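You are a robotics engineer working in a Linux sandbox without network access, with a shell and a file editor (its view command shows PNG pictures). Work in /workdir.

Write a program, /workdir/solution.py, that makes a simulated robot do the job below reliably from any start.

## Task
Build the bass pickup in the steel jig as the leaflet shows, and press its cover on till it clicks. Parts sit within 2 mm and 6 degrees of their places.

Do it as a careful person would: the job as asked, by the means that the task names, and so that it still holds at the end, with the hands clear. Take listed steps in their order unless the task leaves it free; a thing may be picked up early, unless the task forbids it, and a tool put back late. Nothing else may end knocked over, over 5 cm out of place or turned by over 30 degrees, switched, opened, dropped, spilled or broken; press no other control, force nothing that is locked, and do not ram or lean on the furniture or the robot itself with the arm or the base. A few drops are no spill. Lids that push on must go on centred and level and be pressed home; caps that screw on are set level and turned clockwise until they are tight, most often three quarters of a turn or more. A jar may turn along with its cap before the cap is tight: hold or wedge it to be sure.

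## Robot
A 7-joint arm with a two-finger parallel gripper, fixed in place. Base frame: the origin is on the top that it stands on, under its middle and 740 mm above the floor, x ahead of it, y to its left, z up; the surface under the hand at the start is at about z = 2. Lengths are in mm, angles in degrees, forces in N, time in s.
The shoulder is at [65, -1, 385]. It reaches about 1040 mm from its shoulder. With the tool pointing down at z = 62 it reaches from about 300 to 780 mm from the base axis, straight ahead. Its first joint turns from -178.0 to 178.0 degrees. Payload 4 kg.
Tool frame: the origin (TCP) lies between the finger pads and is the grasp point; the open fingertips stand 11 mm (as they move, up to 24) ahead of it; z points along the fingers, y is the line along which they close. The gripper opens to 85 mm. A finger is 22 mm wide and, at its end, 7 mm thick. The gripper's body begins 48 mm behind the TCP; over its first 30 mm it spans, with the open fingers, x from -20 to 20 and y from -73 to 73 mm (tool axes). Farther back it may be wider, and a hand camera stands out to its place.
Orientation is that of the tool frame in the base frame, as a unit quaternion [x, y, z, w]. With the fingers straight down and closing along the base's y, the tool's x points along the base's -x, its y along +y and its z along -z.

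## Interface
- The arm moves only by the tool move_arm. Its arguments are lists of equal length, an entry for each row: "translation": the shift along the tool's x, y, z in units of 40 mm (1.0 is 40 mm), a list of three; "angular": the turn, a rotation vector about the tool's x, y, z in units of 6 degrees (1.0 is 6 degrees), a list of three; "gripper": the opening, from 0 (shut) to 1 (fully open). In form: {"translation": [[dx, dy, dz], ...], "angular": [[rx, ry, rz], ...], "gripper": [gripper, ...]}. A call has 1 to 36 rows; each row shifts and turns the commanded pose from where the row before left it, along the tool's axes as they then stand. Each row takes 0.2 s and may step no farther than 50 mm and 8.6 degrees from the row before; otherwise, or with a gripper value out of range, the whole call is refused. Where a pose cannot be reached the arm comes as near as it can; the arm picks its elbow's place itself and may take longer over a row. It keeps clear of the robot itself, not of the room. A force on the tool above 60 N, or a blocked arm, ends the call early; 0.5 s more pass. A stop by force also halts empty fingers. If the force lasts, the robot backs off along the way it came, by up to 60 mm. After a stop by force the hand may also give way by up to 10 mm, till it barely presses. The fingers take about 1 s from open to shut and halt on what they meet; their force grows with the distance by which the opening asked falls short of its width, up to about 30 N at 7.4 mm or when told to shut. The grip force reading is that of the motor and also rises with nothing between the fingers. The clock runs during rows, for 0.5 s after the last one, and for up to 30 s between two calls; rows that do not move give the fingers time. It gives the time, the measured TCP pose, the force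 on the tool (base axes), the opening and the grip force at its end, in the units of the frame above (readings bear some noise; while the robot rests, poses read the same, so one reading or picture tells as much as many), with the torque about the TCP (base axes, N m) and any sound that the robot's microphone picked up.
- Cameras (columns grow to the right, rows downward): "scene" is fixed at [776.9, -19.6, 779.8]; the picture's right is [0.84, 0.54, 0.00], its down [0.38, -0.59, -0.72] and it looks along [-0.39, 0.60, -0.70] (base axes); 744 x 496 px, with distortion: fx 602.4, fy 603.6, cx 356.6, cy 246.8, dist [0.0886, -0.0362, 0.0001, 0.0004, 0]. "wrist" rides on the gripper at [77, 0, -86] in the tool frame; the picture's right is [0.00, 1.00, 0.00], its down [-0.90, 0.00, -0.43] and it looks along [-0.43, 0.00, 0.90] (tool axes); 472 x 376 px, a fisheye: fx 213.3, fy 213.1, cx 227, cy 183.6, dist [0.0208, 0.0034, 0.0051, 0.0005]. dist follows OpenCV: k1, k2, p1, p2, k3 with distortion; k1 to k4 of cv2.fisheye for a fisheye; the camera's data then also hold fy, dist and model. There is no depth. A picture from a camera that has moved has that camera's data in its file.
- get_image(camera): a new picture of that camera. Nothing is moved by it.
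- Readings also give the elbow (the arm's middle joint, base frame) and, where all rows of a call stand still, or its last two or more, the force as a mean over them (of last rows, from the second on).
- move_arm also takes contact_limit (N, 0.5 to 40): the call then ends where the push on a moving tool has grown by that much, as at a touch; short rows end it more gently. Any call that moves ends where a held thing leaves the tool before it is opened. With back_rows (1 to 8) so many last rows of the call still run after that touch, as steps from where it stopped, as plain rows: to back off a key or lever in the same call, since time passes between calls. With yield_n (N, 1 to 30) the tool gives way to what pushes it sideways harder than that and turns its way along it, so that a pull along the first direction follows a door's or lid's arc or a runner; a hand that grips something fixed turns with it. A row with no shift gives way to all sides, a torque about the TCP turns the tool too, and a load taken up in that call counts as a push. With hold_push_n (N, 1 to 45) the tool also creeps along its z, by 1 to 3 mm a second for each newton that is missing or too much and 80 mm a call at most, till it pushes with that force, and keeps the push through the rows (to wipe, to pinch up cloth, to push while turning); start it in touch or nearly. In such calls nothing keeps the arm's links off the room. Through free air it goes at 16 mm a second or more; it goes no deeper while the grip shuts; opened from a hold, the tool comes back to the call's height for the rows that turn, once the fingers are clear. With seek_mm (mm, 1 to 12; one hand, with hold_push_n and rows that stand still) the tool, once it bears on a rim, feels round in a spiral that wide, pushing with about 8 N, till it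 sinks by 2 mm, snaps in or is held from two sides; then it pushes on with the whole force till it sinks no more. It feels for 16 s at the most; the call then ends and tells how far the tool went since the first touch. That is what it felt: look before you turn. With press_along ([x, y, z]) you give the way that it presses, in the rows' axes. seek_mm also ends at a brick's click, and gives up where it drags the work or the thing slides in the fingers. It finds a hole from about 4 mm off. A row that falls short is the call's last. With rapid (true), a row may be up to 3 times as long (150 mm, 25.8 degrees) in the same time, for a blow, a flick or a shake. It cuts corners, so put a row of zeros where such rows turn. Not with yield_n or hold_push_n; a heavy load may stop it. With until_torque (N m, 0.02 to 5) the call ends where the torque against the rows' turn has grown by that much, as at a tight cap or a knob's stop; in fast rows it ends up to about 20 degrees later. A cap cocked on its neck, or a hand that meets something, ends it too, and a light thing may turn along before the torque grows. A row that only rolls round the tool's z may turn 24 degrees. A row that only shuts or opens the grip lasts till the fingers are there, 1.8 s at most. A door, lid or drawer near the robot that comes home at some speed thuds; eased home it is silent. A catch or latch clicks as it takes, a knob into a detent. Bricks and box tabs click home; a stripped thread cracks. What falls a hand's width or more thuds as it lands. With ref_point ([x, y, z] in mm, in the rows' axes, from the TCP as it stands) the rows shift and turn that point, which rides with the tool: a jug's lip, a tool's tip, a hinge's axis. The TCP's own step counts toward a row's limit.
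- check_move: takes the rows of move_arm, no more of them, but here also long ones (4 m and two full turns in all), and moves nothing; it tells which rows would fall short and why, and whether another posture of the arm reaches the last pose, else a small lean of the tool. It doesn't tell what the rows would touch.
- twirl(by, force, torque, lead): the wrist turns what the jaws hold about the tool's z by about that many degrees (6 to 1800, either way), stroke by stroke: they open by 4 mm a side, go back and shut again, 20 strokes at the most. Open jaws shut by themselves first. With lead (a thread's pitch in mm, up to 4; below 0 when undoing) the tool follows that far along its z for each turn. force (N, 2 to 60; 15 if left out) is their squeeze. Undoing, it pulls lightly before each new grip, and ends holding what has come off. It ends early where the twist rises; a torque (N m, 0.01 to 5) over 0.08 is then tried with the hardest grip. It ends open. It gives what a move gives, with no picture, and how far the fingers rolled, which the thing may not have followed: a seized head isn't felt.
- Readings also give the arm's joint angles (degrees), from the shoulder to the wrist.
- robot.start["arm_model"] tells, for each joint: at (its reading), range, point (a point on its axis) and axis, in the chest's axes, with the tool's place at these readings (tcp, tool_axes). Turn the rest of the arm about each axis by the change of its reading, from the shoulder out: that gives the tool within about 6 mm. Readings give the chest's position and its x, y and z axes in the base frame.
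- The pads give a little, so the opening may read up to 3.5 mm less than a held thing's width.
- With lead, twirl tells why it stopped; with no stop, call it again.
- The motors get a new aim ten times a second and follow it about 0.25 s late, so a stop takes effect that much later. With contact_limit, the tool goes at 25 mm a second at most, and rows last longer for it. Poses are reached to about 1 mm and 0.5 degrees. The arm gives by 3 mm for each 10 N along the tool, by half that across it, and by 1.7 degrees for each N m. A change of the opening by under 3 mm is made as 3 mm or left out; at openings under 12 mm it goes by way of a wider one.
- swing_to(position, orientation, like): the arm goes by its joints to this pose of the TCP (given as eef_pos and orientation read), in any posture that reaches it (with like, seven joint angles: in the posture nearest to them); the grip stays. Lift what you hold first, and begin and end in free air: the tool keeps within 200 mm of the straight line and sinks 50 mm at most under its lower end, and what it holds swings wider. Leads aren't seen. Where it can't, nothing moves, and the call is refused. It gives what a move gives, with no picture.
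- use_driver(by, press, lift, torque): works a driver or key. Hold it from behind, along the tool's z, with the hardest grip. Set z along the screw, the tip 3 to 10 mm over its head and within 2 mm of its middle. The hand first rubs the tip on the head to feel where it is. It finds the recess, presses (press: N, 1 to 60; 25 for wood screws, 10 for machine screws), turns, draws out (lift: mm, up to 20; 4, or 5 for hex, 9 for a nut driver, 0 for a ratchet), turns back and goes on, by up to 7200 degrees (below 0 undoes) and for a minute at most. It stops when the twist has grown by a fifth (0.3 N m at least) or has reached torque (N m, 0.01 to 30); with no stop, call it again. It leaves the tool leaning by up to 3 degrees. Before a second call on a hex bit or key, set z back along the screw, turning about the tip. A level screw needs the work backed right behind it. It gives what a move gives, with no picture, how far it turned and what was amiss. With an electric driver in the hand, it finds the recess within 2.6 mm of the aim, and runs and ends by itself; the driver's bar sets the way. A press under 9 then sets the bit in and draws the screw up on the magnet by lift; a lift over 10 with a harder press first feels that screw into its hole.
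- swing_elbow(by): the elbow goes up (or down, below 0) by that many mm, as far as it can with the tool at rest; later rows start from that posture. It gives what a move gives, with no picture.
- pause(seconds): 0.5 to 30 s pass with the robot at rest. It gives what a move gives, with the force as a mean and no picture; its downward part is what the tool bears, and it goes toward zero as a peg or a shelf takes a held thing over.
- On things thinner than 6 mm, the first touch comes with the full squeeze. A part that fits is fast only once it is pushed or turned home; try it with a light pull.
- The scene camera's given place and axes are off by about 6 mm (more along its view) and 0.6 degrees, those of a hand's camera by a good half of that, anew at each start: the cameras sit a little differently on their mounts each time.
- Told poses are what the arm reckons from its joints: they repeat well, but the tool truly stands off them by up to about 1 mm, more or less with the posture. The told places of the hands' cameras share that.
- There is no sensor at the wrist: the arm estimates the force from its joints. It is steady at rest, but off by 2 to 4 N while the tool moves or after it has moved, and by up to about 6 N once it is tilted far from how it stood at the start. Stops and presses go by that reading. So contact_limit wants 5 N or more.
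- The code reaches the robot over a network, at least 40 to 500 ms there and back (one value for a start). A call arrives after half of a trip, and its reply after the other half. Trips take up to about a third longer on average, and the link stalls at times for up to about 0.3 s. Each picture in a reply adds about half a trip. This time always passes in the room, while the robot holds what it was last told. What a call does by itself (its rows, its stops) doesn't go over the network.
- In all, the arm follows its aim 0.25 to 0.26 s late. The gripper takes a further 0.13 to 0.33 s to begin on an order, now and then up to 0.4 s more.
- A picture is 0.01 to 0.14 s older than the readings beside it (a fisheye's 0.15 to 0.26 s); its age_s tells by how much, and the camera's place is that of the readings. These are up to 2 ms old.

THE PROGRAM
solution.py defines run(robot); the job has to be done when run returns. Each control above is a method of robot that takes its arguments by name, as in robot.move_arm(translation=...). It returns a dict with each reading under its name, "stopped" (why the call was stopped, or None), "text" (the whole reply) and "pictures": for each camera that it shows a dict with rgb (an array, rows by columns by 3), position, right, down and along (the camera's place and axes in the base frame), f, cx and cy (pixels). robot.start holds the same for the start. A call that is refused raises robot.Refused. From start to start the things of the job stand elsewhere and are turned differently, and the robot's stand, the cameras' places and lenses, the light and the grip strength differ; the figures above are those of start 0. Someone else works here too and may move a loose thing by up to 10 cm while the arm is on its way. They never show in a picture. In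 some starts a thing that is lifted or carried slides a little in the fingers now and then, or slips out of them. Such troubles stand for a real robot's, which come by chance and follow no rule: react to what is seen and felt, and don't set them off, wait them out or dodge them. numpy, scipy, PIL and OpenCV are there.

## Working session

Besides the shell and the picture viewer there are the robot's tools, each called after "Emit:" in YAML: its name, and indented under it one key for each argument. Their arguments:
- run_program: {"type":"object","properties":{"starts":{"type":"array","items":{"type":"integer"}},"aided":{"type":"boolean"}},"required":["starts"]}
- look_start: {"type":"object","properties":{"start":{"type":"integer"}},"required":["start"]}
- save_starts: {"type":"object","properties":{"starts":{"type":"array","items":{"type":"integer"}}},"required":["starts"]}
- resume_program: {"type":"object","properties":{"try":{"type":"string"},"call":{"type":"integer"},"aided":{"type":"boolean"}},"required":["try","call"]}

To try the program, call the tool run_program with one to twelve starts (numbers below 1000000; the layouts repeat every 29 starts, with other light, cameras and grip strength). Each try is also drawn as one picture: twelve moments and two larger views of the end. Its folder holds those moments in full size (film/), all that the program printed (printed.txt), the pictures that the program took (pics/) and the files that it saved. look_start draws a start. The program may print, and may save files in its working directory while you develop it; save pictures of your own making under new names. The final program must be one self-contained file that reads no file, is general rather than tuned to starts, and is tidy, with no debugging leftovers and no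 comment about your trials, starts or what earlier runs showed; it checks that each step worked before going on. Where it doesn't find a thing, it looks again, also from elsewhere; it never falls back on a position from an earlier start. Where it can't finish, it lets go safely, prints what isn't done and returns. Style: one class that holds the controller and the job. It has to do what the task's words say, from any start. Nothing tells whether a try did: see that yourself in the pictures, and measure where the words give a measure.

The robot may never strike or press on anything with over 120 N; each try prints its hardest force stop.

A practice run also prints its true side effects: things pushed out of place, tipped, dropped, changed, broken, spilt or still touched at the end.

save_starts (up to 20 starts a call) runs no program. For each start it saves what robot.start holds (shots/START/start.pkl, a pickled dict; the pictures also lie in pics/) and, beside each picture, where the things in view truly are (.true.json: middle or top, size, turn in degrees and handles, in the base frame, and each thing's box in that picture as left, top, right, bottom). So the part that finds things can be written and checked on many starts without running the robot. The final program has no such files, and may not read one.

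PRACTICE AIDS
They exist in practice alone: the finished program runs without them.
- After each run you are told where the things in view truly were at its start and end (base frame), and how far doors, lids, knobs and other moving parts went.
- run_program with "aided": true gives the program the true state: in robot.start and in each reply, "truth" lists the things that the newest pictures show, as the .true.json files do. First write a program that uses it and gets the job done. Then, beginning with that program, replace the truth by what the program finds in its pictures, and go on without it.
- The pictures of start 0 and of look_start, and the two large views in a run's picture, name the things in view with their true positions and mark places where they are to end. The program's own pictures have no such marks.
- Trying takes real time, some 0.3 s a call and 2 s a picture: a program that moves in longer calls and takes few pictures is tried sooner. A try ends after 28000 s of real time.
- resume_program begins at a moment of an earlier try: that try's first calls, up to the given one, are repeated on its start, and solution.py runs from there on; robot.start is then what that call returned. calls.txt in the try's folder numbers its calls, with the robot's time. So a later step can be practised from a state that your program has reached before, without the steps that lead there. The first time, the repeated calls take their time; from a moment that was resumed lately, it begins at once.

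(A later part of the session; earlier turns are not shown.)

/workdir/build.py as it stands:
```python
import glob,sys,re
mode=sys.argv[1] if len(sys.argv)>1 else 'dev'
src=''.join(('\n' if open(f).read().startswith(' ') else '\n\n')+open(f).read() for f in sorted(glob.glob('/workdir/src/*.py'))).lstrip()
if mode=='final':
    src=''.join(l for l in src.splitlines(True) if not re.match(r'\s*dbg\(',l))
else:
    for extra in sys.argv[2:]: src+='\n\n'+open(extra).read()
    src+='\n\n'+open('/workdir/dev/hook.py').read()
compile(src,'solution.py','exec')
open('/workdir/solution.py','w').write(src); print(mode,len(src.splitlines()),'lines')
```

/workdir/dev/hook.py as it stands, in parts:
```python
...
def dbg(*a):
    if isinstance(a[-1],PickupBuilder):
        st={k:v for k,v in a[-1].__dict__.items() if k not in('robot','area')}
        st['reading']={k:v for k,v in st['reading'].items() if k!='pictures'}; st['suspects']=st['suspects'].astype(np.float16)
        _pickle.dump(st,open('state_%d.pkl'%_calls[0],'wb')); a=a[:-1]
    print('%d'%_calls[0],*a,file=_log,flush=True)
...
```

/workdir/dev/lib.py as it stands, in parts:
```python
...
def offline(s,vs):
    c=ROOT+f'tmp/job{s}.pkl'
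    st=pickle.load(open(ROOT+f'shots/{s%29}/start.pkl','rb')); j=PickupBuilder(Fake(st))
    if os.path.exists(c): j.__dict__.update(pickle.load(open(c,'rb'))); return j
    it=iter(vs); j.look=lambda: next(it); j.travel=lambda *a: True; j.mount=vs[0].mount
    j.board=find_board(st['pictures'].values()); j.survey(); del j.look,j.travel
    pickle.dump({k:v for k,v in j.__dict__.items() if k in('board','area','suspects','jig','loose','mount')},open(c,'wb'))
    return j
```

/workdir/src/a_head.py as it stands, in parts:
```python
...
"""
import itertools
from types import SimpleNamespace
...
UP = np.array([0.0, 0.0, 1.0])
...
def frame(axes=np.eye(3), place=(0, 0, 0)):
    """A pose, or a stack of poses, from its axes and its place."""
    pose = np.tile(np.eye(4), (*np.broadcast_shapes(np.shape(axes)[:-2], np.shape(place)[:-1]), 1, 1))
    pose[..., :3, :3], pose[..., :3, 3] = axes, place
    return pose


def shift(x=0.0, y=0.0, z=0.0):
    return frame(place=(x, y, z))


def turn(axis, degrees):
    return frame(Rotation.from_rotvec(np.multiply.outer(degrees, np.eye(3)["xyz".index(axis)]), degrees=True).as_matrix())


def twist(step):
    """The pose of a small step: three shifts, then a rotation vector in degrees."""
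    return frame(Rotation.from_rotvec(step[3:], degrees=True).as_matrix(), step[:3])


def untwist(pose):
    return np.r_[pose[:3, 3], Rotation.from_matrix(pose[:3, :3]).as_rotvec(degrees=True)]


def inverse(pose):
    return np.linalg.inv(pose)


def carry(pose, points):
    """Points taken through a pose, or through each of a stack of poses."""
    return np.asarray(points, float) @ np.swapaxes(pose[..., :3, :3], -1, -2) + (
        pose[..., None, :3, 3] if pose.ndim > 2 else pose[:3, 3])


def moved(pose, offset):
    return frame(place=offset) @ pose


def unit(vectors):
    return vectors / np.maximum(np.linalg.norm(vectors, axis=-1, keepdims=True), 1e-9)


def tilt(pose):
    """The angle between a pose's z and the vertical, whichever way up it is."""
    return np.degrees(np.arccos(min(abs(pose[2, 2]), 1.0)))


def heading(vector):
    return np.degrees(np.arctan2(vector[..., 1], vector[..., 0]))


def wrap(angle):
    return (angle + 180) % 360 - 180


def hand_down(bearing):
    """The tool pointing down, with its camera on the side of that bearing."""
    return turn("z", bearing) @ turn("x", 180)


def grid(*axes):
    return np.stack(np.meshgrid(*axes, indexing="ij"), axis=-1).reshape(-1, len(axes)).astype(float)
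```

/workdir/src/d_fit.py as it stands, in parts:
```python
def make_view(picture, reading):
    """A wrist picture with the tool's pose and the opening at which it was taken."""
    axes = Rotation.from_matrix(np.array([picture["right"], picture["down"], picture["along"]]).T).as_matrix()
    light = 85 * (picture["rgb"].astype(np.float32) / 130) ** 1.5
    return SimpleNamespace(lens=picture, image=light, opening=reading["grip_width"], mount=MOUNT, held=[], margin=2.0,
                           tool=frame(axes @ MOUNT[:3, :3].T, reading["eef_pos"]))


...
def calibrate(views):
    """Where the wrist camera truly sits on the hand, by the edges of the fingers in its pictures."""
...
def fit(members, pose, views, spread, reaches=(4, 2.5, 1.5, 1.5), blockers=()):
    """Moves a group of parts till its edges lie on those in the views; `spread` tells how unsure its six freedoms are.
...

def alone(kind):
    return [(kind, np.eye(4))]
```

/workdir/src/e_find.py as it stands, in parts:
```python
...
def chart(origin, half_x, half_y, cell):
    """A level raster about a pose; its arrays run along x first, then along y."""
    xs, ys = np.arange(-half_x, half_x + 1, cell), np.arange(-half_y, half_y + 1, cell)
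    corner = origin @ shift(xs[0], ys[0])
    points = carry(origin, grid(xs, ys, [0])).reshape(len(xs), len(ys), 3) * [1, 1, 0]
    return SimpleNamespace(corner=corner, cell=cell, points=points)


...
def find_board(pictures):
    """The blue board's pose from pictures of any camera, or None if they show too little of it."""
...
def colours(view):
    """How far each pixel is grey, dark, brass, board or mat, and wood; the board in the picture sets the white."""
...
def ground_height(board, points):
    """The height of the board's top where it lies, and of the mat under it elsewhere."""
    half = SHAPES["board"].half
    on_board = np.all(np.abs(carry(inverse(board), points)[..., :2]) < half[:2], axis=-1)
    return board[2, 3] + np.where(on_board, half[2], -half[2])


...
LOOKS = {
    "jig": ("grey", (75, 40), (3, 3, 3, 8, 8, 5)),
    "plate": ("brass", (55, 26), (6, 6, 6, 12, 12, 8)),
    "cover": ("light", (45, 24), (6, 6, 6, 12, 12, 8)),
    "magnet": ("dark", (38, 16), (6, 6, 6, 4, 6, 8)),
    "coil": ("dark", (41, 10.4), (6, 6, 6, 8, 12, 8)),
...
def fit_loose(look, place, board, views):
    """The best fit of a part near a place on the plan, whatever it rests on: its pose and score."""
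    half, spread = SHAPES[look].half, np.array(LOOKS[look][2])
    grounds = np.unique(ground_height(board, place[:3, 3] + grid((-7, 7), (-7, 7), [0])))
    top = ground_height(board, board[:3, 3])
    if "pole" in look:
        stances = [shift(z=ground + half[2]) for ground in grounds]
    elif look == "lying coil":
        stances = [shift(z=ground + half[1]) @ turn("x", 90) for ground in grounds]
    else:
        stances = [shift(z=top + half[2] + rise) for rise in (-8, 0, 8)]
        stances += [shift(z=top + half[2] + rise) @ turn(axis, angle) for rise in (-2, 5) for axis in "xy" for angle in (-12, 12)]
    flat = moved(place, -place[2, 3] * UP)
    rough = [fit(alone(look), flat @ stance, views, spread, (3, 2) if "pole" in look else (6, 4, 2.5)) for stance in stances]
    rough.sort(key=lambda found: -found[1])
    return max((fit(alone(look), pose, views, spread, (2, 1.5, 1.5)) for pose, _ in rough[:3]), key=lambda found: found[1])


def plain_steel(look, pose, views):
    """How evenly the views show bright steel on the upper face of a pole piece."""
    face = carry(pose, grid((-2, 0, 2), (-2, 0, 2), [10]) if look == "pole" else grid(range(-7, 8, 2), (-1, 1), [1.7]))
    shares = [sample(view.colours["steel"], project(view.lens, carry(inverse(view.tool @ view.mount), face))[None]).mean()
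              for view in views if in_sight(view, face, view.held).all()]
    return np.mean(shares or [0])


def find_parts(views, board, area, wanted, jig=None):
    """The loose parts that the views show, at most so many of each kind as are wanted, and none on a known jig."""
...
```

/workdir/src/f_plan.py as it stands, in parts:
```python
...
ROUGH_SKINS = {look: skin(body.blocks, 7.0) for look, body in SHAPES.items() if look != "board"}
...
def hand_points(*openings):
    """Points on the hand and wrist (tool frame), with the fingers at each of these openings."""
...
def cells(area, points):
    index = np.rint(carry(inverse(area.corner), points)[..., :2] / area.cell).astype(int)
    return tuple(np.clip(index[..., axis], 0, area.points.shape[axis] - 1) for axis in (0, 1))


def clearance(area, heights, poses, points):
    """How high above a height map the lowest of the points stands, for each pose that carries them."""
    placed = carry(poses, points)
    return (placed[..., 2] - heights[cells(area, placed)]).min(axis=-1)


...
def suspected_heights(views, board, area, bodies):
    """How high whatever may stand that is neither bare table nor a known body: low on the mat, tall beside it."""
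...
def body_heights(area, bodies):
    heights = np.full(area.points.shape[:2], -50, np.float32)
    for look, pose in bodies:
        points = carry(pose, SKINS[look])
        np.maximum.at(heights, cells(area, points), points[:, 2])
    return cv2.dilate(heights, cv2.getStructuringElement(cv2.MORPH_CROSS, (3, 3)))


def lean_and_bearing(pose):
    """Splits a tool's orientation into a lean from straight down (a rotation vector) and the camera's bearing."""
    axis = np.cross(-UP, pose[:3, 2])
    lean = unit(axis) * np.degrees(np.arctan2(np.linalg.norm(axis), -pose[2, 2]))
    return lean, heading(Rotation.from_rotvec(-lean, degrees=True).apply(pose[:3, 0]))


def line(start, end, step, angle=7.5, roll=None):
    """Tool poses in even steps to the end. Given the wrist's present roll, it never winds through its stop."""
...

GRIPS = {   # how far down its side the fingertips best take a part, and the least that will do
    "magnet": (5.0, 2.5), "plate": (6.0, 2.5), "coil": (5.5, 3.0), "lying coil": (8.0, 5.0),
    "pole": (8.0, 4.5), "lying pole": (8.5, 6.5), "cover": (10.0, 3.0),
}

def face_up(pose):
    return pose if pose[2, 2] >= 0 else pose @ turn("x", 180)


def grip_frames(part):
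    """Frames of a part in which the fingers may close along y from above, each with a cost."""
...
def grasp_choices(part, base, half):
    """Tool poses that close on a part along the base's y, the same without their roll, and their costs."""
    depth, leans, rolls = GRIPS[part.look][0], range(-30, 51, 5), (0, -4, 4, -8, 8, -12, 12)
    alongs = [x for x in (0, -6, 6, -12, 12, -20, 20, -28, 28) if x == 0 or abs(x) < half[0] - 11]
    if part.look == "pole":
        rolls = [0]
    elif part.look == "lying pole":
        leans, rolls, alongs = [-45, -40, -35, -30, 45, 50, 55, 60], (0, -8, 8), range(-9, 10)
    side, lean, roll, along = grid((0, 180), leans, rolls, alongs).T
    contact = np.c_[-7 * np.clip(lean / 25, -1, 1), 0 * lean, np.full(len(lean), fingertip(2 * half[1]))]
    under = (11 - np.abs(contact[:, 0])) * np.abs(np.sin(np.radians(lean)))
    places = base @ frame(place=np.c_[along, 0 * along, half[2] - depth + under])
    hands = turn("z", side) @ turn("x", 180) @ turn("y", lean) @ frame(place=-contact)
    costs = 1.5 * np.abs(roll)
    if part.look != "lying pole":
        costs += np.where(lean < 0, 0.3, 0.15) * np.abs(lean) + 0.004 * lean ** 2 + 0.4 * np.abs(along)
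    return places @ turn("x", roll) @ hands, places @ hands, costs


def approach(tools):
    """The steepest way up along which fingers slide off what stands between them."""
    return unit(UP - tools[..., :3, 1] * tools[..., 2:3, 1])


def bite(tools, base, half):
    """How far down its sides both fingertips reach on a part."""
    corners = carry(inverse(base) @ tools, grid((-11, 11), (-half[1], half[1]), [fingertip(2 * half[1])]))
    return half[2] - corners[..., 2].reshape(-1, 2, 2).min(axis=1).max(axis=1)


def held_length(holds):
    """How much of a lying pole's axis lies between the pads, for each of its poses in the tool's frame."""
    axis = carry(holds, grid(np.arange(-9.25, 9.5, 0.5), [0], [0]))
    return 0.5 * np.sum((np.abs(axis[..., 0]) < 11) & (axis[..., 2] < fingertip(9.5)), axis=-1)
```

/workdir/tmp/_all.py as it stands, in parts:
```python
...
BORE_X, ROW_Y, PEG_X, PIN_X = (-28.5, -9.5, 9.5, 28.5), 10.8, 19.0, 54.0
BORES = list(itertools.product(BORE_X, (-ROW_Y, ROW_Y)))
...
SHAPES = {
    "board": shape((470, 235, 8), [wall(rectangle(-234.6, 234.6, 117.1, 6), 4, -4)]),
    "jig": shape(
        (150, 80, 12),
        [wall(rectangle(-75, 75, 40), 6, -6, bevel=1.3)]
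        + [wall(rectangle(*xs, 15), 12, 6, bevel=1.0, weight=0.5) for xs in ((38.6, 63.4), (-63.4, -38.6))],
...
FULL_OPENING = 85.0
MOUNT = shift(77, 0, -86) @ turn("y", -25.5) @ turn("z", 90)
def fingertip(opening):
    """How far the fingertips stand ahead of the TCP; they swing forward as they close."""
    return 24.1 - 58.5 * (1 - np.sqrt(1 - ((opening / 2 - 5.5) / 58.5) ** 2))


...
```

```bash
cd /workdir && cp -r src tmp/src_v1 && python - <<'EOF'
import re
def sub(f,a,b,n=1):
    s=open(f).read(); assert s.count(a)>=1,(f,a); open(f,'w').write(s.replace(a,b) if n==0 else s.replace(a,b,n))
# locate
sub('src/d_fit.py','''def alone(kind):''','''def locate(members, pose, view, spread, scatter, blockers=(), good=0.6):
    """Like fit, in one view; where its score is not good it also starts from poses scattered about the given one."""
    found = fit(members, pose, [view], spread, (5, 3, 2, 1.5, 1.5), blockers)
    if found[1] >= good:
        return found
    steps = np.random.default_rng(0).normal(size=(50, 6)) * scatter
    rough, _ = max((fit(members, pose @ twist(step), [view], scatter, (5, 3, 2), blockers) for step in steps),
                   key=lambda other: other[1])
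    other = fit(members, rough, [view], spread, (2, 1.5, 1.5), blockers)
    return other if other[1] > found[1] + 0.08 else found


def alone(kind):''')
sub('src/e_find.py','''        stances = [shift(z=ground + half[1]) @ turn("x", 90) for ground in grounds]''','''        outward = board[:3, :3] @ (carry(inverse(board), place[:3, 3]) * [1, 4, 0])
        stances = [shift(z=ground + half[1]) @ turn("x", 90 if place[:3, 1] @ outward < 0 else -90) for ground in grounds]''')
sub('src/f_plan.py','''GRIPS = {   # how far down its side the fingertips best take a part, and the least that will do
    "magnet": (5.0, 2.5), "plate": (6.0, 2.5), "coil": (5.5, 3.0), "lying coil": (8.0, 5.0),
    "pole": (8.0, 4.5), "lying pole": (8.5, 6.5), "cover": (10.0, 3.0),
}''','''GRIPS = {   # how far down its side the fingertips best take a part, the least that will do, and the room under them
    "magnet": (5.0, 2.5, 1.2), "plate": (6.0, 2.0, -0.7), "coil": (5.5, 3.0, 1.2), "lying coil": (8.0, 5.0, 1.2),
    "pole": (8.0, 4.5, 1.2), "lying pole": (8.5, 6.5, 1.2), "cover": (10.0, 3.0, 1.2),
}''')
sub('src/f_plan.py','''"""Tool poses that close on a part along the base's y, the same without their roll, and their costs."""''','''"""Tool poses that close on a part along the base's y, and their costs."""''')
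sub('src/f_plan.py','costs = 1.5 * np.abs(roll)','costs = 2.5 * np.abs(roll)')
sub('src/f_plan.py','return places @ turn("x", roll) @ hands, places @ hands, costs','return places @ turn("x", roll) @ hands, costs')
EOF
cat > src/j_job.py <<'EOF'
# ---------------------------------------------------------------- the job

def step(seats, base, entry, slide):
    """A leaflet step: the seats in the jig's frame, the part they lie on, how high over its seat
    a part first meets the others, and how far it may slide home by itself."""
    return SimpleNamespace(seats=np.array(seats), base=base, entry=entry, slide=slide)


STEPS = {
    "magnet": step([shift(z=9)], "jig", 6, 2.5),
    "plate": step([shift(z=13.25)], "jig", 8, 1.5),
    "coil": step([shift(0, y, 21) for y in (-ROW_Y, ROW_Y)], "plate", 13, 7),
    "pole": step([shift(x, y, 22) for x, y in BORES], "coil", 15.5, 11),
    "cover": step([shift(z=22.5)], "plate", 17, 1.5),
}
TOUCH = 7.0
LOOSE_HEIGHT = 22.0
LET_GO = 5.5
PRESS_OPENING = 74.0
MOST_ROUNDS, MOST_SETBACKS = 45, 10


class PickupBuilder:
    """Moves the arm, keeps a picture of the work, and builds the pickup part by part.

    Whatever goes otherwise than planned raises InterruptedError, upon which the work is surveyed anew.
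    """

    def __init__(self, robot):
        self.robot, self.reading, self.opening = robot, robot.start, FULL_OPENING
        model = robot.start["arm_model"]
        joints = np.array([*model["point"], model["tcp"]])
        self.shoulder = np.r_[joints[0, :2], joints[1, 2]] + robot.start["chest position"]
        self.links = np.linalg.norm(np.diff(joints[[1, 3, 5, 7]], axis=0), axis=1)
        self.aim = self.tool
        self.mount = self.board = self.area = self.suspects = self.jig = self.held = None
        self.loose, self.built, self.missed, self.touches = [], alone("jig"), [], []
        self.sounds, self.zigzag = "", -1

    # ------------------------------------------------------------ the arm

    @property
    def tool(self):
        return frame(Rotation.from_quat(self.reading["orientation"]).as_matrix(), self.reading["eef_pos"])

    def wrist(self, tools):
        return tools[..., :3, 3] - self.links[2] * tools[..., :3, 2] - self.shoulder

    def strain(self, tools):
        """How awkward tool poses are for the arm with its elbow up; infinite where it can't take them."""
        wrist, (upper, fore, _) = self.wrist(tools), self.links
        stretch = np.linalg.norm(wrist, axis=-1)
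        elbow = np.arccos(np.clip((stretch ** 2 - upper ** 2 - fore ** 2) / (2 * upper * fore), -1, 1))
        pitch = np.arccos(wrist[:, 2] / stretch) - np.arctan2(fore * np.sin(elbow), upper + fore * np.cos(elbow)) + elbow
        hand = inverse(turn("z", heading(wrist)) @ turn("y", np.degrees(pitch))) @ tools
        swivel, bend = np.abs(heading(hand[:, :, 2])), np.degrees(np.arccos(np.clip(hand[:, 2, 2], -1, 1)))
        roll = np.abs(heading(hand[:, 2] * [1, -1, 1, 1]))
        facing = np.abs(wrap(heading(tools[:, :, 0]) - heading(tools[:, :, 3])))
        cost = (0.03 * roll + 0.3 * np.maximum(roll - 90, 0) + 0.5 * np.maximum(stretch - 700, 0)
                + np.maximum(28 - bend, 0) + 0.3 * np.maximum(swivel - 80, 0))
        fine = (stretch > 270) & (stretch < 719) & (bend > 12) & (bend < 110) & (swivel < 130) & (roll < 150) & (facing < 150)
        return np.where(fine, cost, np.inf)

    def within_reach(self, tools):
        """The poses, drawn in toward the arm as far as they are out of its reach."""
        wrist = self.wrist(tools)
        excess = np.linalg.norm(wrist, axis=-1, keepdims=True) - 721
        return moved(tools, -unit(wrist * [1, 1, 0]) * np.maximum(excess, 0))

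    def move(self, poses, opening=None, **options):
        """Runs a row to each pose, with one opening or one for each. False if a touch ended it.

        The arm lands a little off the pose it was told, each time otherwise, so the rows start from
        that commanded pose, which the readings correct only by a share.
        """
        openings = np.broadcast_to(np.minimum(self.opening if opening is None else opening, FULL_OPENING), len(poses))
        self.opening = openings[-1]
        for first in range(0, len(poses), 36):
            stops = np.array([self.aim, *poses[first:first + 36]])
            rows = np.array([untwist(inverse(a) @ b) for a, b in zip(stops, stops[1:])])
            self.reading = self.robot.move_arm(
                translation=(rows[:, :3] / 40).tolist(), angular=(rows[:, 3:] / 6).tolist(),
                gripper=(openings[first:first + 36] / FULL_OPENING).tolist(), **options)
            self.sounds += self.reading.get("heard", "")
            miss, stopped = untwist(inverse(stops[-1]) @ self.tool), self.reading["stopped"]
            dbg('  move', len(rows), stops[-1][:3, 3], miss, np.int32(self.reading['joint angles']), self.reading['clock'], self.reading['grip_width'], self.reading['wrist_force'], self.reading.get('heard',''), (stopped or '')[:60], [l for l in self.reading['text'].split('\n') if l.split(':')[0] not in self.reading and not l.startswith('joints allow')] or '')
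            if "out of reach" in self.reading["text"]:
                stopped = "a pose was out of reach"
            if not stopped:
                free = np.linalg.norm(self.reading["wrist_force"]) < 7
                self.aim = stops[-1] @ twist(0.3 * free * miss)
            elif "as was asked" in stopped:
                way = unit(stops[-1, :3, 3] - stops[(len(stops) - 1) // 2, :3, 3])
                self.aim = moved(stops[-1], way * (way @ (self.tool - stops[-1])[:3, 3]))
                return False
            else:
                self.aim = self.tool
                if self.held or "left the tool" not in stopped:
                    raise InterruptedError(stopped)
                return self.glide(poses[-1], 8)
        return True

    def glide(self, target, step=15.0, **options):
        return self.move(line(self.aim, target, step, angle=min(2 * step, 6)), **options)

    def creep(self, near, target, force=TOUCH, **options):
        """Goes to the nearer pose, then slowly on to the target. False if a touch of that force ended it."""
        return self.move([*line(self.aim, near, 5, angle=4), *line(near, target, 1.3)], contact_limit=force, **options)

    def rise(self, height):
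        self.glide(self.within_reach(moved(self.aim, height * UP)), height / 4)

    def grip(self, opening):
        self.move([self.aim], opening)
        return self.reading["grip_width"]

    def lift_elbow(self):
        """Turning the hand makes the elbow sink sideways; this raises it again."""
        if abs(self.reading["joint angles"][2]) > 35:
            self.reading = self.robot.swing_elbow(by=250)
            self.aim = self.tool
            dbg('  elbow', np.int32(self.reading['joint angles']), self.reading['clock'], self.reading['stopped'])

    def probe(self):
        """The points of the hand and its load that must stay clear of things."""
        points = hand_points(self.reading["grip_width"])
        if self.held:
            points = np.vstack([points, carry(self.held.hold, ROUGH_SKINS[self.held.look])])
        return points

    def travel(self, target, opening=None):
        """Up, across and down to a pose, no higher than the hand and its load need to be."""
        start, roll = self.aim, self.reading["joint angles"][6]
        across = line(start, target, 32, roll=roll)
        rise = 0.0
        if self.suspects is not None:
            points = np.vstack([self.probe(), hand_points(opening or self.opening)])
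            heights = np.maximum(cv2.dilate(self.heights()[1], np.ones((7, 7))), self.board[2, 3] + LOOSE_HEIGHT)
            rise = np.clip(10 - clearance(self.area, heights, line(start, target, 6, 3, roll), points).min(), 0, 130)
        path = across
        if rise > 2:
            up, over = line(start, moved(start, rise * UP), 25), moved(across, rise * UP)
            path = np.concatenate([up, up[-1:], over, over[-1:], line(over[-1], target, 25)])
        if opening is not None and len(path) < (wait := int(abs(opening - self.reading["grip_width"]) / 15) + 2):
            path = np.concatenate([path, [target] * (wait - len(path))])
        self.move(self.within_reach(path), opening)
        self.lift_elbow()

    # ------------------------------------------------------------ seeing

    def look(self):
        view = make_view(self.robot.get_image(camera="wrist")["pictures"]["wrist"], self.reading)
        view.mount = MOUNT if self.mount is None else self.mount
        if self.held:
            view.held = [(view.tool @ self.held.hold, SHAPES[self.held.look].blocks)]
        return view

    def viewpoint(self, camera, bearing):
        """The tool pose that puts the camera at a place, leaning no more than the arm's reach asks."""
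        tools = hand_down(bearing) @ turn("y", np.arange(0, 41, 5))
        tools[:, :3, 3] = camera - tools[:, :3, :3] @ MOUNT[:3, 3]
        return self.within_reach(tools[np.argmin(np.maximum(np.linalg.norm(self.wrist(tools), axis=1), 715))])

    def bodies(self, without=None):
        """All that stands on the table as (look, pose)."""
        stack = [] if self.jig is None else [(kind, self.jig @ seat) for kind, seat in self.built]
        return stack + [(part.look, part.pose) for part in self.loose if part is not without]

    def heights(self, without=None):
        """Two height maps: of what is known to be there, and of that with what is suspected."""
        ground = cv2.dilate(ground_height(self.board, self.area.points), np.ones((2, 2)))
        firm = np.maximum(ground, body_heights(self.area, self.bodies(without)))
        return firm, np.maximum(firm, self.suspects)

    def seek_board(self):
        """Finds the board in the first pictures, or else in new ones with the arm swung aside."""
        self.board = find_board(self.robot.start["pictures"].values())
        for swing in (35, -70, -35, 70):
            if self.board is None:
                self.glide(turn("z", swing) @ self.aim, 30)
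                self.board = find_board([self.robot.get_image(camera=name)["pictures"][name] for name in ("scene", "wrist")])
        if self.board is None:
            raise InterruptedError("the board was not found")

    def survey(self):
        """Flies over the board, each time on the other zigzag, and finds the jig and the loose parts."""
        views, self.zigzag = [], -self.zigzag
        for along, across, opening in zip(range(-190, 211, 80), (-65, 65) * 3, (85, 60, 30, 55, 30, 60)):
            place = carry(self.board, [along, self.zigzag * across, 254])
            self.travel(self.viewpoint(place, heading(self.board[:, 0])), None if self.held else opening)
            views.append(self.look())
        if self.mount is None:
            self.mount = calibrate(views)
        for view in views:
            view.mount, view.colours = self.mount, colours(view)
        self.board, _ = fit(alone("board"), self.board, views, (15, 15, 2, 0.01, 0.01, 3), (16, 12, 8, 5, 3, 2))
        self.area = chart(self.board, 380, 320, 2)
        if self.jig is not None and not self.measure_jig(views):
            self.jig = None
        wanted = {kind: len(self.empty_seats(kind)) - bool(self.held and self.held.kind == kind) for kind in STEPS}
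        found = find_parts(views, self.board, self.area, {"jig": self.jig is None, **wanted}, self.jig)
        jigs, self.loose = ([part for part in found if (part.kind == "jig") == wish] for wish in (True, False))
        self.jig = jigs[0].pose if jigs else self.jig
        self.suspects = suspected_heights(views, self.board, self.area, self.bodies())
        dbg('survey', ' '.join('%s %d,%d,%d t%d %.2f;' % (p.look, *p.pose[:3, 3], tilt(p.pose), p.merit) for p in found))
        if self.jig is None:
            raise InterruptedError("the jig was not found")
        if jigs:
            self.inspect_jig()

    def inspect_jig(self):
        """Measures a newly found jig closely from two sides; what is built in it tells which way round it lies."""
        views, outward = [], heading(self.jig[:, 3])
        for side in (-50, 50):
            bearing = turn("z", outward + side)
            camera = self.jig[:3, 3] + carry(bearing, [45, 0, 150 if len(self.built) == 1 and not self.held else 190])
            self.travel(self.viewpoint(camera, outward + side))
            views.append(self.look())
        self.jig, score = max((fit(self.built, self.jig @ turn("z", way), views, (2, 2, 2, 3, 3, 2)) for way in (0, 180)),
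                              key=lambda found: found[1])
        dbg(' inspected', round(score, 2), self.jig[:3, 3], tilt(self.jig))
        if score < 0.4:
            self.jig = None
            raise InterruptedError("the jig is not where it was")

    def measure_jig(self, views):
        """Corrects the jig's place by the views. False if they don't show it there."""
        pose, score = fit(self.built, self.jig, views, (1, 1, 0.3, 0.1, 0.1, 1), (3, 2, 1.5, 1.5), views[0].held)
        dbg(' jig', round(score, 2), untwist(inverse(self.jig) @ pose))
        if score > 0.4:
            self.jig = pose
        return score > 0.4

    def measure_hold(self, view):
        """Measures how the held part sits in the fingers, which hide too much of a pole piece."""
        held = self.held
        if held.kind != "pole":
            members, middle = [(held.look, frame(held.hold[:3, :3]))], view.tool @ frame(place=held.hold[:3, 3])
            pose, score = locate(members, middle, view, (2, 0.6, 1.5, 3, 4, 2), (4, 1, 4, 6, 10, 3))
            dbg(' hold', round(score, 2), untwist(inverse(middle) @ pose))
            if score > 0.4:
                held.hold = inverse(view.tool) @ pose @ members[0][1]
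                view.held = [(view.tool @ held.hold, SHAPES[held.look].blocks)]

    def sight(self, part):
        """Measures a loose part anew from close by."""
        view, scatter = self.look(), LOOKS[part.look][2]
        others = [(pose, SHAPES[look].blocks) for look, pose in self.bodies(part)]
        pose, score = locate(alone(part.look), part.pose, view, np.minimum(scatter, (2, 2, 1, 3, 3, 3)), scatter, others,
                             0.5 if part.kind == "pole" else 0.65)
        steel = 1.0
        if part.kind == "pole":
            view.colours = colours(view)
            steel = plain_steel(part.look, pose, [view])
        dbg(' sighted', part.look, round(score, 2), round(steel, 2), untwist(inverse(part.pose) @ pose))
        if score < (0.35 if part.kind == "pole" else 0.5) or steel < 0.3:
            raise InterruptedError(f"the {part.kind} is not where it was")
        part.pose = pose

    def empty_seats(self, kind):
        """The seats of a kind that are still free, in the jig's frame, each as the part under it truly lies."""
        plan, filled = STEPS[kind], [pose[:3, 3] for other, pose in self.built if other == kind]
        seats = [seat for seat in plan.seats if all(np.linalg.norm(seat[:3, 3] - place) > 5 for place in filled)]
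        bases = [pose for other, pose in self.built if other == plan.base != "jig"]
        for index, seat in enumerate(seats if bases else []):
            under = [min(poses, key=lambda pose: abs(pose[1, 3] - seat[1, 3])) for poses in (bases, STEPS[plan.base].seats)]
            seats[index] = under[0] @ inverse(under[1]) @ seat
        return seats

    # ------------------------------------------------------------ planning

    def placing_costs(self, tools, width, maps, most_drop):
        """For tool poses that hold a part at its goal: how much higher the hand must let go, and the cost."""
        firm, wary = maps
        points = hand_points(width + LET_GO)
        drops = np.maximum(0.8 - clearance(self.area, firm, tools, points), 0)
        intrusion = -clearance(self.area, wary, tools, points) - drops
        costs = self.strain(tools) + 1.5 * drops + np.where(intrusion > 0, 25 + 0.5 * intrusion, 0)
        return drops, np.where(drops <= most_drop, costs, np.inf)

    def plan_seating(self, kind, hold, width, maps):
        """The best way to put a held part in an empty seat: the cost, the seat, and the part's turn in it."""
        turns = turn("z", np.arange(0, 360, 15 if kind == "pole" else 180))
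        seats = np.array(self.empty_seats(kind)[:1 if kind == "pole" else 2])
        tools = (self.jig @ seats[:, None] @ turns @ inverse(hold)).reshape(-1, 4, 4)
        costs = self.placing_costs(tools, width, maps, STEPS[kind].slide)[1]
        costs += 0.2 * np.degrees(np.arccos(np.clip(-tools[:, 2, 2], -1, 1)))
        seat, way = divmod(costs.argmin(), len(turns))
        return costs.min(), seats[seat], turns[way]

    def plan_grasp(self, part, near=None):
        """The grasp that suits both where the part lies and where it goes next, unlike those that missed; or None."""
        (firm, wary), (best_bite, least_bite, margin), choices = self.heights(part), GRIPS[part.look], []
        for base, extra in grip_frames(part):
            half = np.abs(inverse(base)[:3, :3] @ part.pose[:3, :3]).round(3) @ SHAPES[part.look].half
            half = SHAPES["pole"].half if part.look == "pole" else half
            tools, costs = grasp_choices(part, base, half)
            costs = costs + extra + self.strain(tools) + sum(30 * np.exp(-apart(tools, tool) / 15) for tool in self.missed)
            if near is not None:
                costs += 0.15 * apart(tools, near)
            keep = np.argsort(costs)[:min(np.isfinite(costs).sum(), 700)]
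            tools, costs, width = tools[keep], costs[keep], 2 * half[1]
            for slack, narrow in ((13, 0), (6, 8)) if len(keep) else ():
                opening = min(width + slack, FULL_OPENING)
                points, up = hand_points(width, opening), approach(tools)
                room = [clearance(self.area, heights, tools, points) for heights in (firm, wary)]
                for rise in (np.maximum(margin - free, 0) / up[:, 2] for free in room):
                    raised = moved(tools, up * rise[:, None])
                    holds = inverse(raised) @ (face_up(part.pose) if part.look in STEPS else part.pose)
                    depth, intrusion = bite(raised, base, half), min(margin, 0) - 0.01 - room[1] - rise
                    total = costs + narrow + 3 * np.maximum(best_bite - depth, 0) + np.where(intrusion > 0, 25 + 0.5 * intrusion, 0)
                    if part.look == "lying pole":
                        total += self.righting_costs(holds)
                    total[depth < least_bite] = np.inf
                    choices += [SimpleNamespace(tool=raised[i], hold=holds[i], opening=opening, width=width, cost=total[i])
                                for i in np.argsort(total)[:40] if np.isfinite(total[i])]
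        choices = sorted(choices, key=lambda grasp: grasp.cost)[:100]
        for grasp in choices if part.look in STEPS else ():
            grasp.cost += min(self.plan_seating(part.kind, grasp.hold, grasp.width, (firm, wary))[0], 60)
        return min(choices, key=lambda grasp: grasp.cost, default=None)

    @staticmethod
    def righting_costs(holds):
        """How badly each grasp of a lying pole suits standing it up by leaning the hand the other way."""
        down = holds[:, :3, 0] * np.sign(holds[:, 2:3, 0])
        foot = np.sum(holds[:, :3, 3] * down, axis=1) + 10
        drop = np.maximum((down @ hand_points(9.5, 15).T).max(axis=1) + 0.8 - foot, 0)
        length = held_length(holds)
        return np.where((drop < 5) & (length >= 4), 2 * drop + 3 * np.maximum(8 - length, 0), np.inf)

    def plan_parking(self):
        """A tool pose that stands the held part on a free spot within easy reach, and the drop; or None."""
        look, hold, half = self.held.look, self.held.hold, SHAPES[self.held.kind].half
        stances, height, most_drop = turn("x", np.array([0])), half[2], 5
        if look == "lying pole":
            stances = turn("y", np.array([90 * np.sign(hold[2, 0])]))
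        elif look == "lying coil":
            stances, height = turn("x", np.array([48, -48])), 12.5
        maps = self.heights()
        spots = carry(self.board, grid(range(-210, 211, 15), range(-90, 91, 15), [0]))
        spots[:, 2] = ground_height(self.board, spots) + height
        radius = np.linalg.norm((spots - self.shoulder)[:, :2], axis=1)
        yaws = turn("z", heading(self.board[:, 0]) + np.arange(0, 360, 30))
        places = (frame(place=spots[(radius > 330) & (radius < 690)])[:, None] @ yaws).reshape(-1, 4, 4)
        patch = grid(*(np.linspace(-h - 16, h + 16, int(h / 2.5) + 7) for h in half[:2]), [-height])
        floor = maps[1][cells(self.area, carry(places, patch))]
        places = places[np.abs(floor - places[:, 2:3, 3] + height).max(axis=1) < 1]
        tools = (places[:, None] @ stances).reshape(-1, 4, 4) @ inverse(hold)
        tools = tools[(tools[:, 2, 2] < -0.45) & np.isfinite(self.strain(tools))]
        if not len(tools):
            return None
        drops, costs = self.placing_costs(tools, self.held.width, maps, most_drop)
        costs += 0.04 * np.linalg.norm(tools[:, :3, 3] - self.tool[:3, 3], axis=1)
        costs += 0.04 * np.abs(wrap(heading(tools[:, :, 0]) - heading(self.tool[:, 0])))
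        best = costs.argmin()
        return (tools[best], drops[best]) if np.isfinite(costs[best]) else None
EOF
cat > src/k_job.py <<'EOF'
    # ------------------------------------------------------------ handling

    def pick(self, part, grasp):
        """Takes a loose part and lifts it."""
        for _ in range(3):
            self.travel(moved(grasp.tool, 45 * approach(grasp.tool)), grasp.opening)
            self.sight(part)
            planned, grasp = grasp.tool, self.plan_grasp(part, grasp.tool)
            if grasp is None:
                raise InterruptedError(f"there is no room to grasp the {part.kind}")
            if apart(grasp.tool, planned) < 18:
                break
        else:
            raise InterruptedError(f"the {part.kind} could not be made out")
        dbg(' grasp', untwist(inverse(part.pose @ turn('x', 180)) @ grasp.tool), grasp.opening, round(grasp.cost))
        up = approach(grasp.tool)
        self.glide(moved(grasp.tool, (GRIPS[part.look][0] + 8) * up), 10, opening=grasp.opening)
        self.glide(grasp.tool, 2.5, contact_limit=TOUCH)
        if (self.tool - grasp.tool)[:3, 3] @ up > 2 or not -4.5 < self.grip(0) - grasp.width < 2.5:
            self.missed.append(grasp.tool)
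            self.release(grasp.opening)
            raise InterruptedError(f"the fingers missed the {part.kind}")
        off = untwist(inverse(grasp.tool) @ self.tool)
        self.loose = [other for other in self.loose if other is not part]
        self.held = SimpleNamespace(kind=part.kind, look=part.look, hold=shift(-off[0], 0, -off[2]) @ grasp.hold, width=grasp.width)
        self.rise(25)
        if not self.holding():
            self.missed.append(grasp.tool)
            raise InterruptedError(f"the {part.kind} slipped")

    def holding(self):
        return self.reading["grip_width"] > self.held.width - 5

    def release(self, opening, height=40):
        self.grip(opening)
        self.held = None
        self.glide(self.within_reach(moved(self.aim, height * approach(self.aim))), 8)

    def park(self):
        """Sets the held part down where and how it can be taken better."""
        plan = self.plan_parking()
        if plan is None:
            raise InterruptedError(f"there is no room to set the {self.held.kind} down")
        tool, drop = plan
        dbg(' park', tool[:3, 3], lean_and_bearing(tool), drop)
        self.travel(moved(tool, (drop + 20) * UP))
        self.glide(moved(tool, (drop or -1) * UP), 1.5, contact_limit=TOUCH)
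        held, pose = self.held, self.tool @ self.held.hold
        self.release(held.width + LET_GO)
        pose = turn("z", heading(pose[:, 0]))
        pose[:3, 3] = (tool @ held.hold)[:3, 3]
        pose[2, 3] = ground_height(self.board, pose[:3, 3]) + SHAPES[held.kind].half[2]
        self.loose.insert(0, SimpleNamespace(kind=held.kind, look=held.kind, pose=pose))

    def lower(self, seat, way):
        """Lowers the held part into a seat, trying around it where it catches. False if it won't go in."""
        held, plan = self.held, STEPS[self.held.kind]

        def goal(height, aside=(0, 0)):
            return self.jig @ seat @ shift(*aside, height) @ way @ inverse(held.hold)

        self.travel(goal(plan.entry + 9))
        for aside in ((0, 0), (0, 0), (1, 0), (-1, 0), (0, 1), (0, -1)):
            for _ in range(3):
                view = self.look()
                self.measure_hold(view)
                if not self.measure_jig([view]):
                    raise InterruptedError("the jig is not where it was")
                if apart(self.aim, goal(plan.entry + 9)) < 4:
                    break
                self.glide(goal(plan.entry + 9), 5)
            drop = self.placing_costs(goal(0)[None], held.width, self.heights(), np.inf)[0][0]
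            if drop > plan.slide + 1.5:
                return False
            self.creep(goal(plan.entry + 3, aside), goal(drop or -2, aside))
            if held.kind != "pole":
                self.measure_hold(self.look())
            if not self.holding():
                raise InterruptedError(f"the {held.kind} slipped")
            lying = inverse(self.jig @ seat) @ self.tool @ held.hold
            gap = carry(lying, grid((-1, 1), [0], [0]) * SHAPES[held.kind].half)[:, 2].max()
            dbg(' seat', held.kind, 'drop', round(drop, 1), 'gap', round(gap, 1), untwist(lying @ inverse(way)))
            if gap < max(drop, 2) + 2 and np.abs(lying[:2, 3]).max() < 2.2:
                return True
            self.glide(goal(plan.entry + 9), 5)
        return False

    def above(self, top, opening, bearings):
        """The easiest of the tool poses, turned by these angles, whose fingertips stand squarely on a face."""
        tools = top @ turn("z", np.array(bearings)) @ turn("x", 180) @ shift(z=-fingertip(opening))
        return tools[np.argmin(np.minimum(self.strain(tools), 500) + 0.1 * apart(tools, self.aim))]

    def withdraw_to(self, tool, opening):
        """Draws the open fingers off what they have set down, and brings them over to a pose at a new opening."""
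        clear = self.within_reach(moved(self.aim, 26 * approach(self.aim)))
        away, over = line(self.aim, clear, 8), line(clear, tool, 12, roll=self.reading["joint angles"][6])
        wait = [tool] * max(int(abs(opening - self.opening) / 15) + 1 - len(over), 0)
        self.move([*away, *over, *wait], [self.opening] * len(away) + [opening] * (len(over) + len(wait)))

    def feel_home(self, tool):
        """Pushes lightly with the shut fingers on a part's top, and tells how much higher it is than it should be."""
        self.creep(tool @ shift(z=-3.5), tool @ shift(z=6))
        height = -(inverse(tool) @ self.tool)[2, 3]
        error = height - np.median([-1, *self.touches])
        dbg(' felt', round(height, 1), round(error, 1))
        if abs(error) < 1.5:
            self.touches.append(height)
        return error

    def press_cover(self, tool):
        """Presses on both ends of the cover till it clicks. False if it doesn't."""
        for force in (28, 34, 40):
            self.creep(tool @ shift(z=-4), tool @ shift(z=26), force)
            self.glide(tool @ shift(z=-6), 5)
            if "snap" in self.sounds:
                return True
        return False

    def install(self, seat):
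        """Lets go of the lowered part, pushes it home and checks it; one that sits amiss counts as loose again."""
        kind, half, self.sounds = self.held.kind, SHAPES[self.held.kind].half, ""
        opening, bearings = (PRESS_OPENING, (90, -90)) if kind == "cover" else (0, range(0, 360, 15))
        self.grip(self.held.width + LET_GO)
        self.held = None
        tool = self.above(self.jig @ seat @ shift(z=half[2]), opening, bearings)
        self.withdraw_to(tool @ shift(z=-18), opening)
        pose, placed = self.jig @ seat, True
        if kind != "pole":
            view = self.look()
            self.measure_jig([view])
            pose, score = locate(alone(kind), self.jig @ seat, view, (1, 1, 0.3, 0.2, 0.2, 1), (5, 5, 3, 5, 5, 4))
            off = untwist(inverse(self.jig @ seat) @ pose)
            placed = score > 0.5 and np.abs(off[:2]).max() < 2.5 and np.abs(off[2:]).max() < 3.5
            dbg(' seated', round(score, 2), off)
        if placed and kind == "cover":
            placed = self.press_cover(self.above(self.jig @ seat @ shift(z=half[2]), opening, bearings))
        elif placed:
            error = self.feel_home(tool)
            if error < -3:
                raise InterruptedError(f"the {kind} is not in its seat")
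            placed, pose = error < (1.5 if self.touches else 2.5), pose @ shift(z=max(error, 0) * (error >= 1.5))
        if placed:
            self.built.append((kind, inverse(self.jig) @ pose))
        else:
            print(f"The {kind} sits amiss and is taken out again.")
            self.loose.insert(0, SimpleNamespace(kind=kind, look=kind, pose=pose))

    def add_part(self, kind):
        """Brings one part of a kind a stage nearer to its seat."""
        if not self.held:
            parts = sorted((part for part in self.loose if part.kind == kind), key=lambda part: part.look != kind)
            choice = next(((part, grasp) for part in parts if (grasp := self.plan_grasp(part))), None)
            if choice is None:
                raise InterruptedError(f"there is no room to grasp the {kind}" if parts else f"no {kind} was found")
            self.pick(*choice)
        if self.held.look == kind:
            cost, seat, way = self.plan_seating(kind, self.held.hold, self.held.width, self.heights())
            if np.isfinite(cost) and self.lower(seat, way):
                return self.install(seat)
        self.park()

    def take_stock(self):
        """Finds out from the start, or after a setback, what is in the hand and what lies where."""
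        if self.board is None:
            self.seek_board()
        else:
            self.rise(30)
        if self.held and not self.holding():
            self.held = None
        self.survey()

    def leave(self):
        """Sets down what is still held and takes the hand clear."""
        if self.held and self.holding():
            with contextlib.suppress(InterruptedError, self.robot.Refused):
                self.park()
        self.held = None
        with contextlib.suppress(InterruptedError, self.robot.Refused):
            self.rise(80)

    def build(self):
        setbacks, informed = 0, False
        for _ in range(MOST_ROUNDS):
            missing = [kind for kind in STEPS if self.empty_seats(kind)]
            if not missing or setbacks > MOST_SETBACKS:
                break
            try:
                if not informed:
                    self.take_stock()
                    informed = True
                dbg('STEP', missing[0], len(self.empty_seats(missing[0])), self.reading['clock'], self)
                self.add_part(missing[0])
            except (InterruptedError, self.robot.Refused) as trouble:
                print(f"Setback: {trouble}.")
                dbg('SETBACK', trouble)
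                setbacks, informed = setbacks + 1, False
        self.leave()
        missing = [f"{len(self.empty_seats(kind))} x {kind}" for kind in STEPS if self.empty_seats(kind)]
        print("Not fitted: " + ", ".join(missing) + "." if missing else "The pickup is built and its cover has clicked.")


def run(robot):
    PickupBuilder(robot).build()
EOF
python - <<'EOF'
def sub(f,a,b,n=1):
    s=open(f).read(); assert s.count(a)>=1,(f,a); open(f,'w').write(s.replace(a,b,n))
sub('/workdir/src/a_head.py','import itertools','import contextlib\nimport itertools')
sub('/workdir/src/a_head.py','def heading(vector):','''def apart(poses, other):
    """How far poses are from another one, with a degree of turn counting like a millimetre."""
    cosine = (np.sum(poses[..., :3, :3] * other[:3, :3], axis=(-1, -2)) - 1) / 2
    return np.hypot(np.linalg.norm((poses - other)[..., :3, 3], axis=-1), np.degrees(np.arccos(np.clip(cosine, -1, 1))))


def heading(vector):''')
EOF
python build.py dev; cd dev; rm -f ../tmp/job*.pkl; sed -i 's/j.travel=lambda \*a: True;/j.travel=lambda *a: True; j.inspect_jig=lambda: None;/; s/del j.look,j.travel/del j.look,j.travel,j.inspect_jig/' lib.py; time python tplan.py
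```

```text
dev 1321 lines
29: coil c80 l23 w20 | lying pole c2 l44 w9 park45/1 | t0.2
30: lying pole c5 l35 w9 park54/2 | t0.2
44: lying coil c6 l19 w13 park45/2 | t0.3
50: coil c95 l33 w82 | coil c70 l20 w20 | t0.2
52: t0.3
55: coil c72 l17 w82 | coil c43 l19 w20 | cover c28 l10 w48 | t0.3
10: coil c67 l14 w20 | coil c29 l11 w20 | lying pole c6 l29 w9 park59/1 | t0.2
11: plate c47 l19 w52 | coil c34 l25 w20 | lying pole c2 l44 w9 park44/1 | lying pole c6 l30 w9 park59/2 | t0.3
13: plate c40 l12 w52 | lying pole c3 l44 w9 park44/1 | cover c65 l31 w48 | t0.2
14: coil c34 l11 w20 | lying pole c2 l44 w9 park44/1 | t0.3
16: plate c41 l1 w52 | cover c36 l30 w48 | t0.2
17: coil c90 l33 w82 | coil c32 l24 w20 | lying pole c9 l34 w9 park54/2 | lying pole c5 l44 w9 park44/2 | t0.3
18: plate c36 l24 w52 | coil c61 l28 w20 | lying pole c5 l30 w9 park59/1 | t0.3
2: coil c39 l9 w20 | cover c62 l0 w48 | t0.3
20: magnet c27 l1 w32 | coil c25 l24 w20 | lying pole c3 l44 w9 park44/1 | lying pole c15 l45 w9 park44/1 | t0.3
7: plate c30 l7 w52 | lying coil c4 l15 w13 park44/0 | t0.3
8: coil c33 l25 w20 | lying pole c6 l34 w9 park54/2 | lying pole c32 l29 w9 park59/1 | t0.3
44: lying coil c6 l19 w13 park45/2 | t0.3
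44: lying coil c6 l19 w13 park45/2 | t0.3
30: lying pole c5 l35 w9 park54/2 | t0.3
44: lying coil c6 l19 w13 park45/2 | t0.2
30: lying pole c5 l35 w9 park54/2 | t0.3
real	4m54.647s
user	5m35.018s
sys	0m1.986s
```

Emit:
run_program:
  starts: [58,65]
  aided: true

```text
start 58: the program ran to its end; ended at 577 s after 324 calls; force stops 0; side effects: none; picture: runs/015_start58/film.png
truly, at the start (base frame, mm): pickup jig middle [365.0, 486.0, 23.0], turned 146.0 degrees; bar magnet middle [245.0, 315.0, 21.0], turned 90.0 degrees; base plate middle [233.0, 480.0, 24.0], turned 90.0 degrees; wound coil middle [436.0, 701.0, 16.0], turned 17.0 degrees; wound coil middle [323.0, 625.0, 17.0], turned 89.0 degrees; pole piece middle [305.0, 340.0, 20.0], turned 25.0 degrees; pole piece middle [182.0, 336.0, 12.0], turned 28.0 degrees; pole piece middle [334.0, 381.0, 20.0], turned -100.0 degrees; pole piece middle [455.0, 323.0, 12.0], turned -50.0 degrees; pole piece middle [232.0, 389.0, 20.0], turned 140.0 degrees; pole piece middle [206.0, 226.0, 7.0], turned -178.0 degrees; pole piece middle [176.0, 522.0, 12.0], turned 165.0 degrees; pole piece middle [454.0, 251.0, 12.0], turned 80.0 degrees; bass pickup cover middle [175.0, 644.0, 15.0], turned -57.0 degrees; polish bottle middle [380.0, 180.0, 52.0], turned 90.0 degrees; fret oil bottle middle [449.0, 180.0, 43.0], turned 90.0 degrees
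truly, at the end (base frame, mm): pickup jig middle [365.0, 486.0, 23.0], turned 146.0 degrees; base plate middle [365.0, 487.0, 34.0], turned 146.0 degrees; pole piece middle [367.0, 472.0, 38.0], turned 33.0 degrees; pole piece middle [336.0, 494.0, 38.0], turned 48.0 degrees; pole piece middle [383.0, 462.0, 38.0], turned -78.0 degrees; pole piece middle [395.0, 479.0, 38.0], turned -45.0 degrees; pole piece middle [363.0, 501.0, 38.0], turned 37.0 degrees; pole piece middle [352.0, 483.0, 38.0], turned -127.0 degrees; pole piece middle [348.0, 512.0, 38.0], turned -123.0 degrees; pole piece middle [379.0, 490.0, 38.0], turned 25.0 degrees; bass pickup cover middle [365.0, 487.0, 38.0], turned -34.0 degrees; blue job board middle [315.0, 480.0, 10.0], turned 90.0 degrees; polish bottle middle [380.0, 180.0, 52.0], turned 90.0 degrees; fret oil bottle middle [449.0, 180.0, 43.0], turned 90.0 degrees; pick tin middle [372.0, 105.0, 30.0], turned 90.0 degrees; maple caddy middle [315.0, 858.0, 13.0], turned 90.0 degrees
Setback: the fingers missed the coil.
Setback: the fingers missed the coil.
Setback: the coil is not where it was.
Setback: the coil is not where it was.
Setback: the pole is not where it was.
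Setback: the pole is not where it was.
Setback: the pole is not where it was.
The pickup is built and its cover has clicked.

start 65: the program ran to its end; ended at 602 s after 320 calls; force stops 0; side effects: none; picture: runs/015_start65/film.png
truly, at the start (base frame, mm): pickup jig middle [435.0, 418.0, 23.0], turned 78.0 degrees; bar magnet middle [245.0, 265.0, 21.0], turned 90.0 degrees; base plate middle [210.0, 414.0, 21.0], turned -11.0 degrees; wound coil middle [446.0, 643.0, 12.0], turned 90.0 degrees; wound coil middle [188.0, 571.0, 14.0], turned 105.0 degrees; pole piece middle [427.0, 306.0, 20.0], turned -39.0 degrees; pole piece middle [231.0, 196.0, 20.0], turned -64.0 degrees; pole piece middle [390.0, 535.0, 20.0], turned 59.0 degrees; pole piece middle [369.0, 171.0, 12.0], turned 67.0 degrees; pole piece middle [302.0, 303.0, 20.0], turned 157.0 degrees; pole piece middle [209.0, 329.0, 20.0], turned -114.0 degrees; pole piece middle [177.0, 326.0, 12.0], turned -121.0 degrees; pole piece middle [177.0, 493.0, 12.0], turned 134.0 degrees; bass pickup cover middle [326.0, 611.0, 18.0], turned 86.0 degrees; leaflet middle [-66.0, 448.0, 133.0], turned 91.0 degrees; blue job board middle [315.0, 430.0, 10.0], turned 90.0 degrees
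truly, at the end (base frame, mm): pickup jig middle [437.0, 418.0, 23.0], turned 79.0 degrees; base plate middle [439.0, 418.0, 33.0], turned 79.0 degrees; wound coil middle [450.0, 416.0, 34.0], turned 79.0 degrees; pole piece middle [452.0, 425.0, 35.0], turned -25.0 degrees; pole piece middle [431.0, 429.0, 38.0], turned -10.0 degrees; pole piece middle [456.0, 444.0, 35.0], turned 13.0 degrees; pole piece middle [445.0, 388.0, 36.0], turned 35.0 degrees; pole piece middle [435.0, 448.0, 38.0], turned 169.0 degrees; pole piece middle [428.0, 411.0, 39.0], turned -112.0 degrees; pole piece middle [449.0, 407.0, 36.0], turned -147.0 degrees; pole piece middle [424.0, 392.0, 39.0], turned 139.0 degrees; bass pickup cover middle [440.0, 418.0, 38.0], turned 79.0 degrees; blue job board middle [315.0, 430.0, 10.0], turned 90.0 degrees; fret oil bottle middle [449.0, 130.0, 43.0], turned 90.0 degrees; polish bottle middle [380.0, 129.0, 52.0], turned 90.0 degrees; wax jar middle [449.0, 55.0, 25.0], turned 90.0 degrees
Setback: the fingers missed the plate.
Setback: the fingers missed the plate.
Setback: the fingers missed the coil.
Setback: the pole is not where it was.
Setback: the pole is not where it was.
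Setback: the pole is not where it was.
The pickup is built and its cover has clicked.
```

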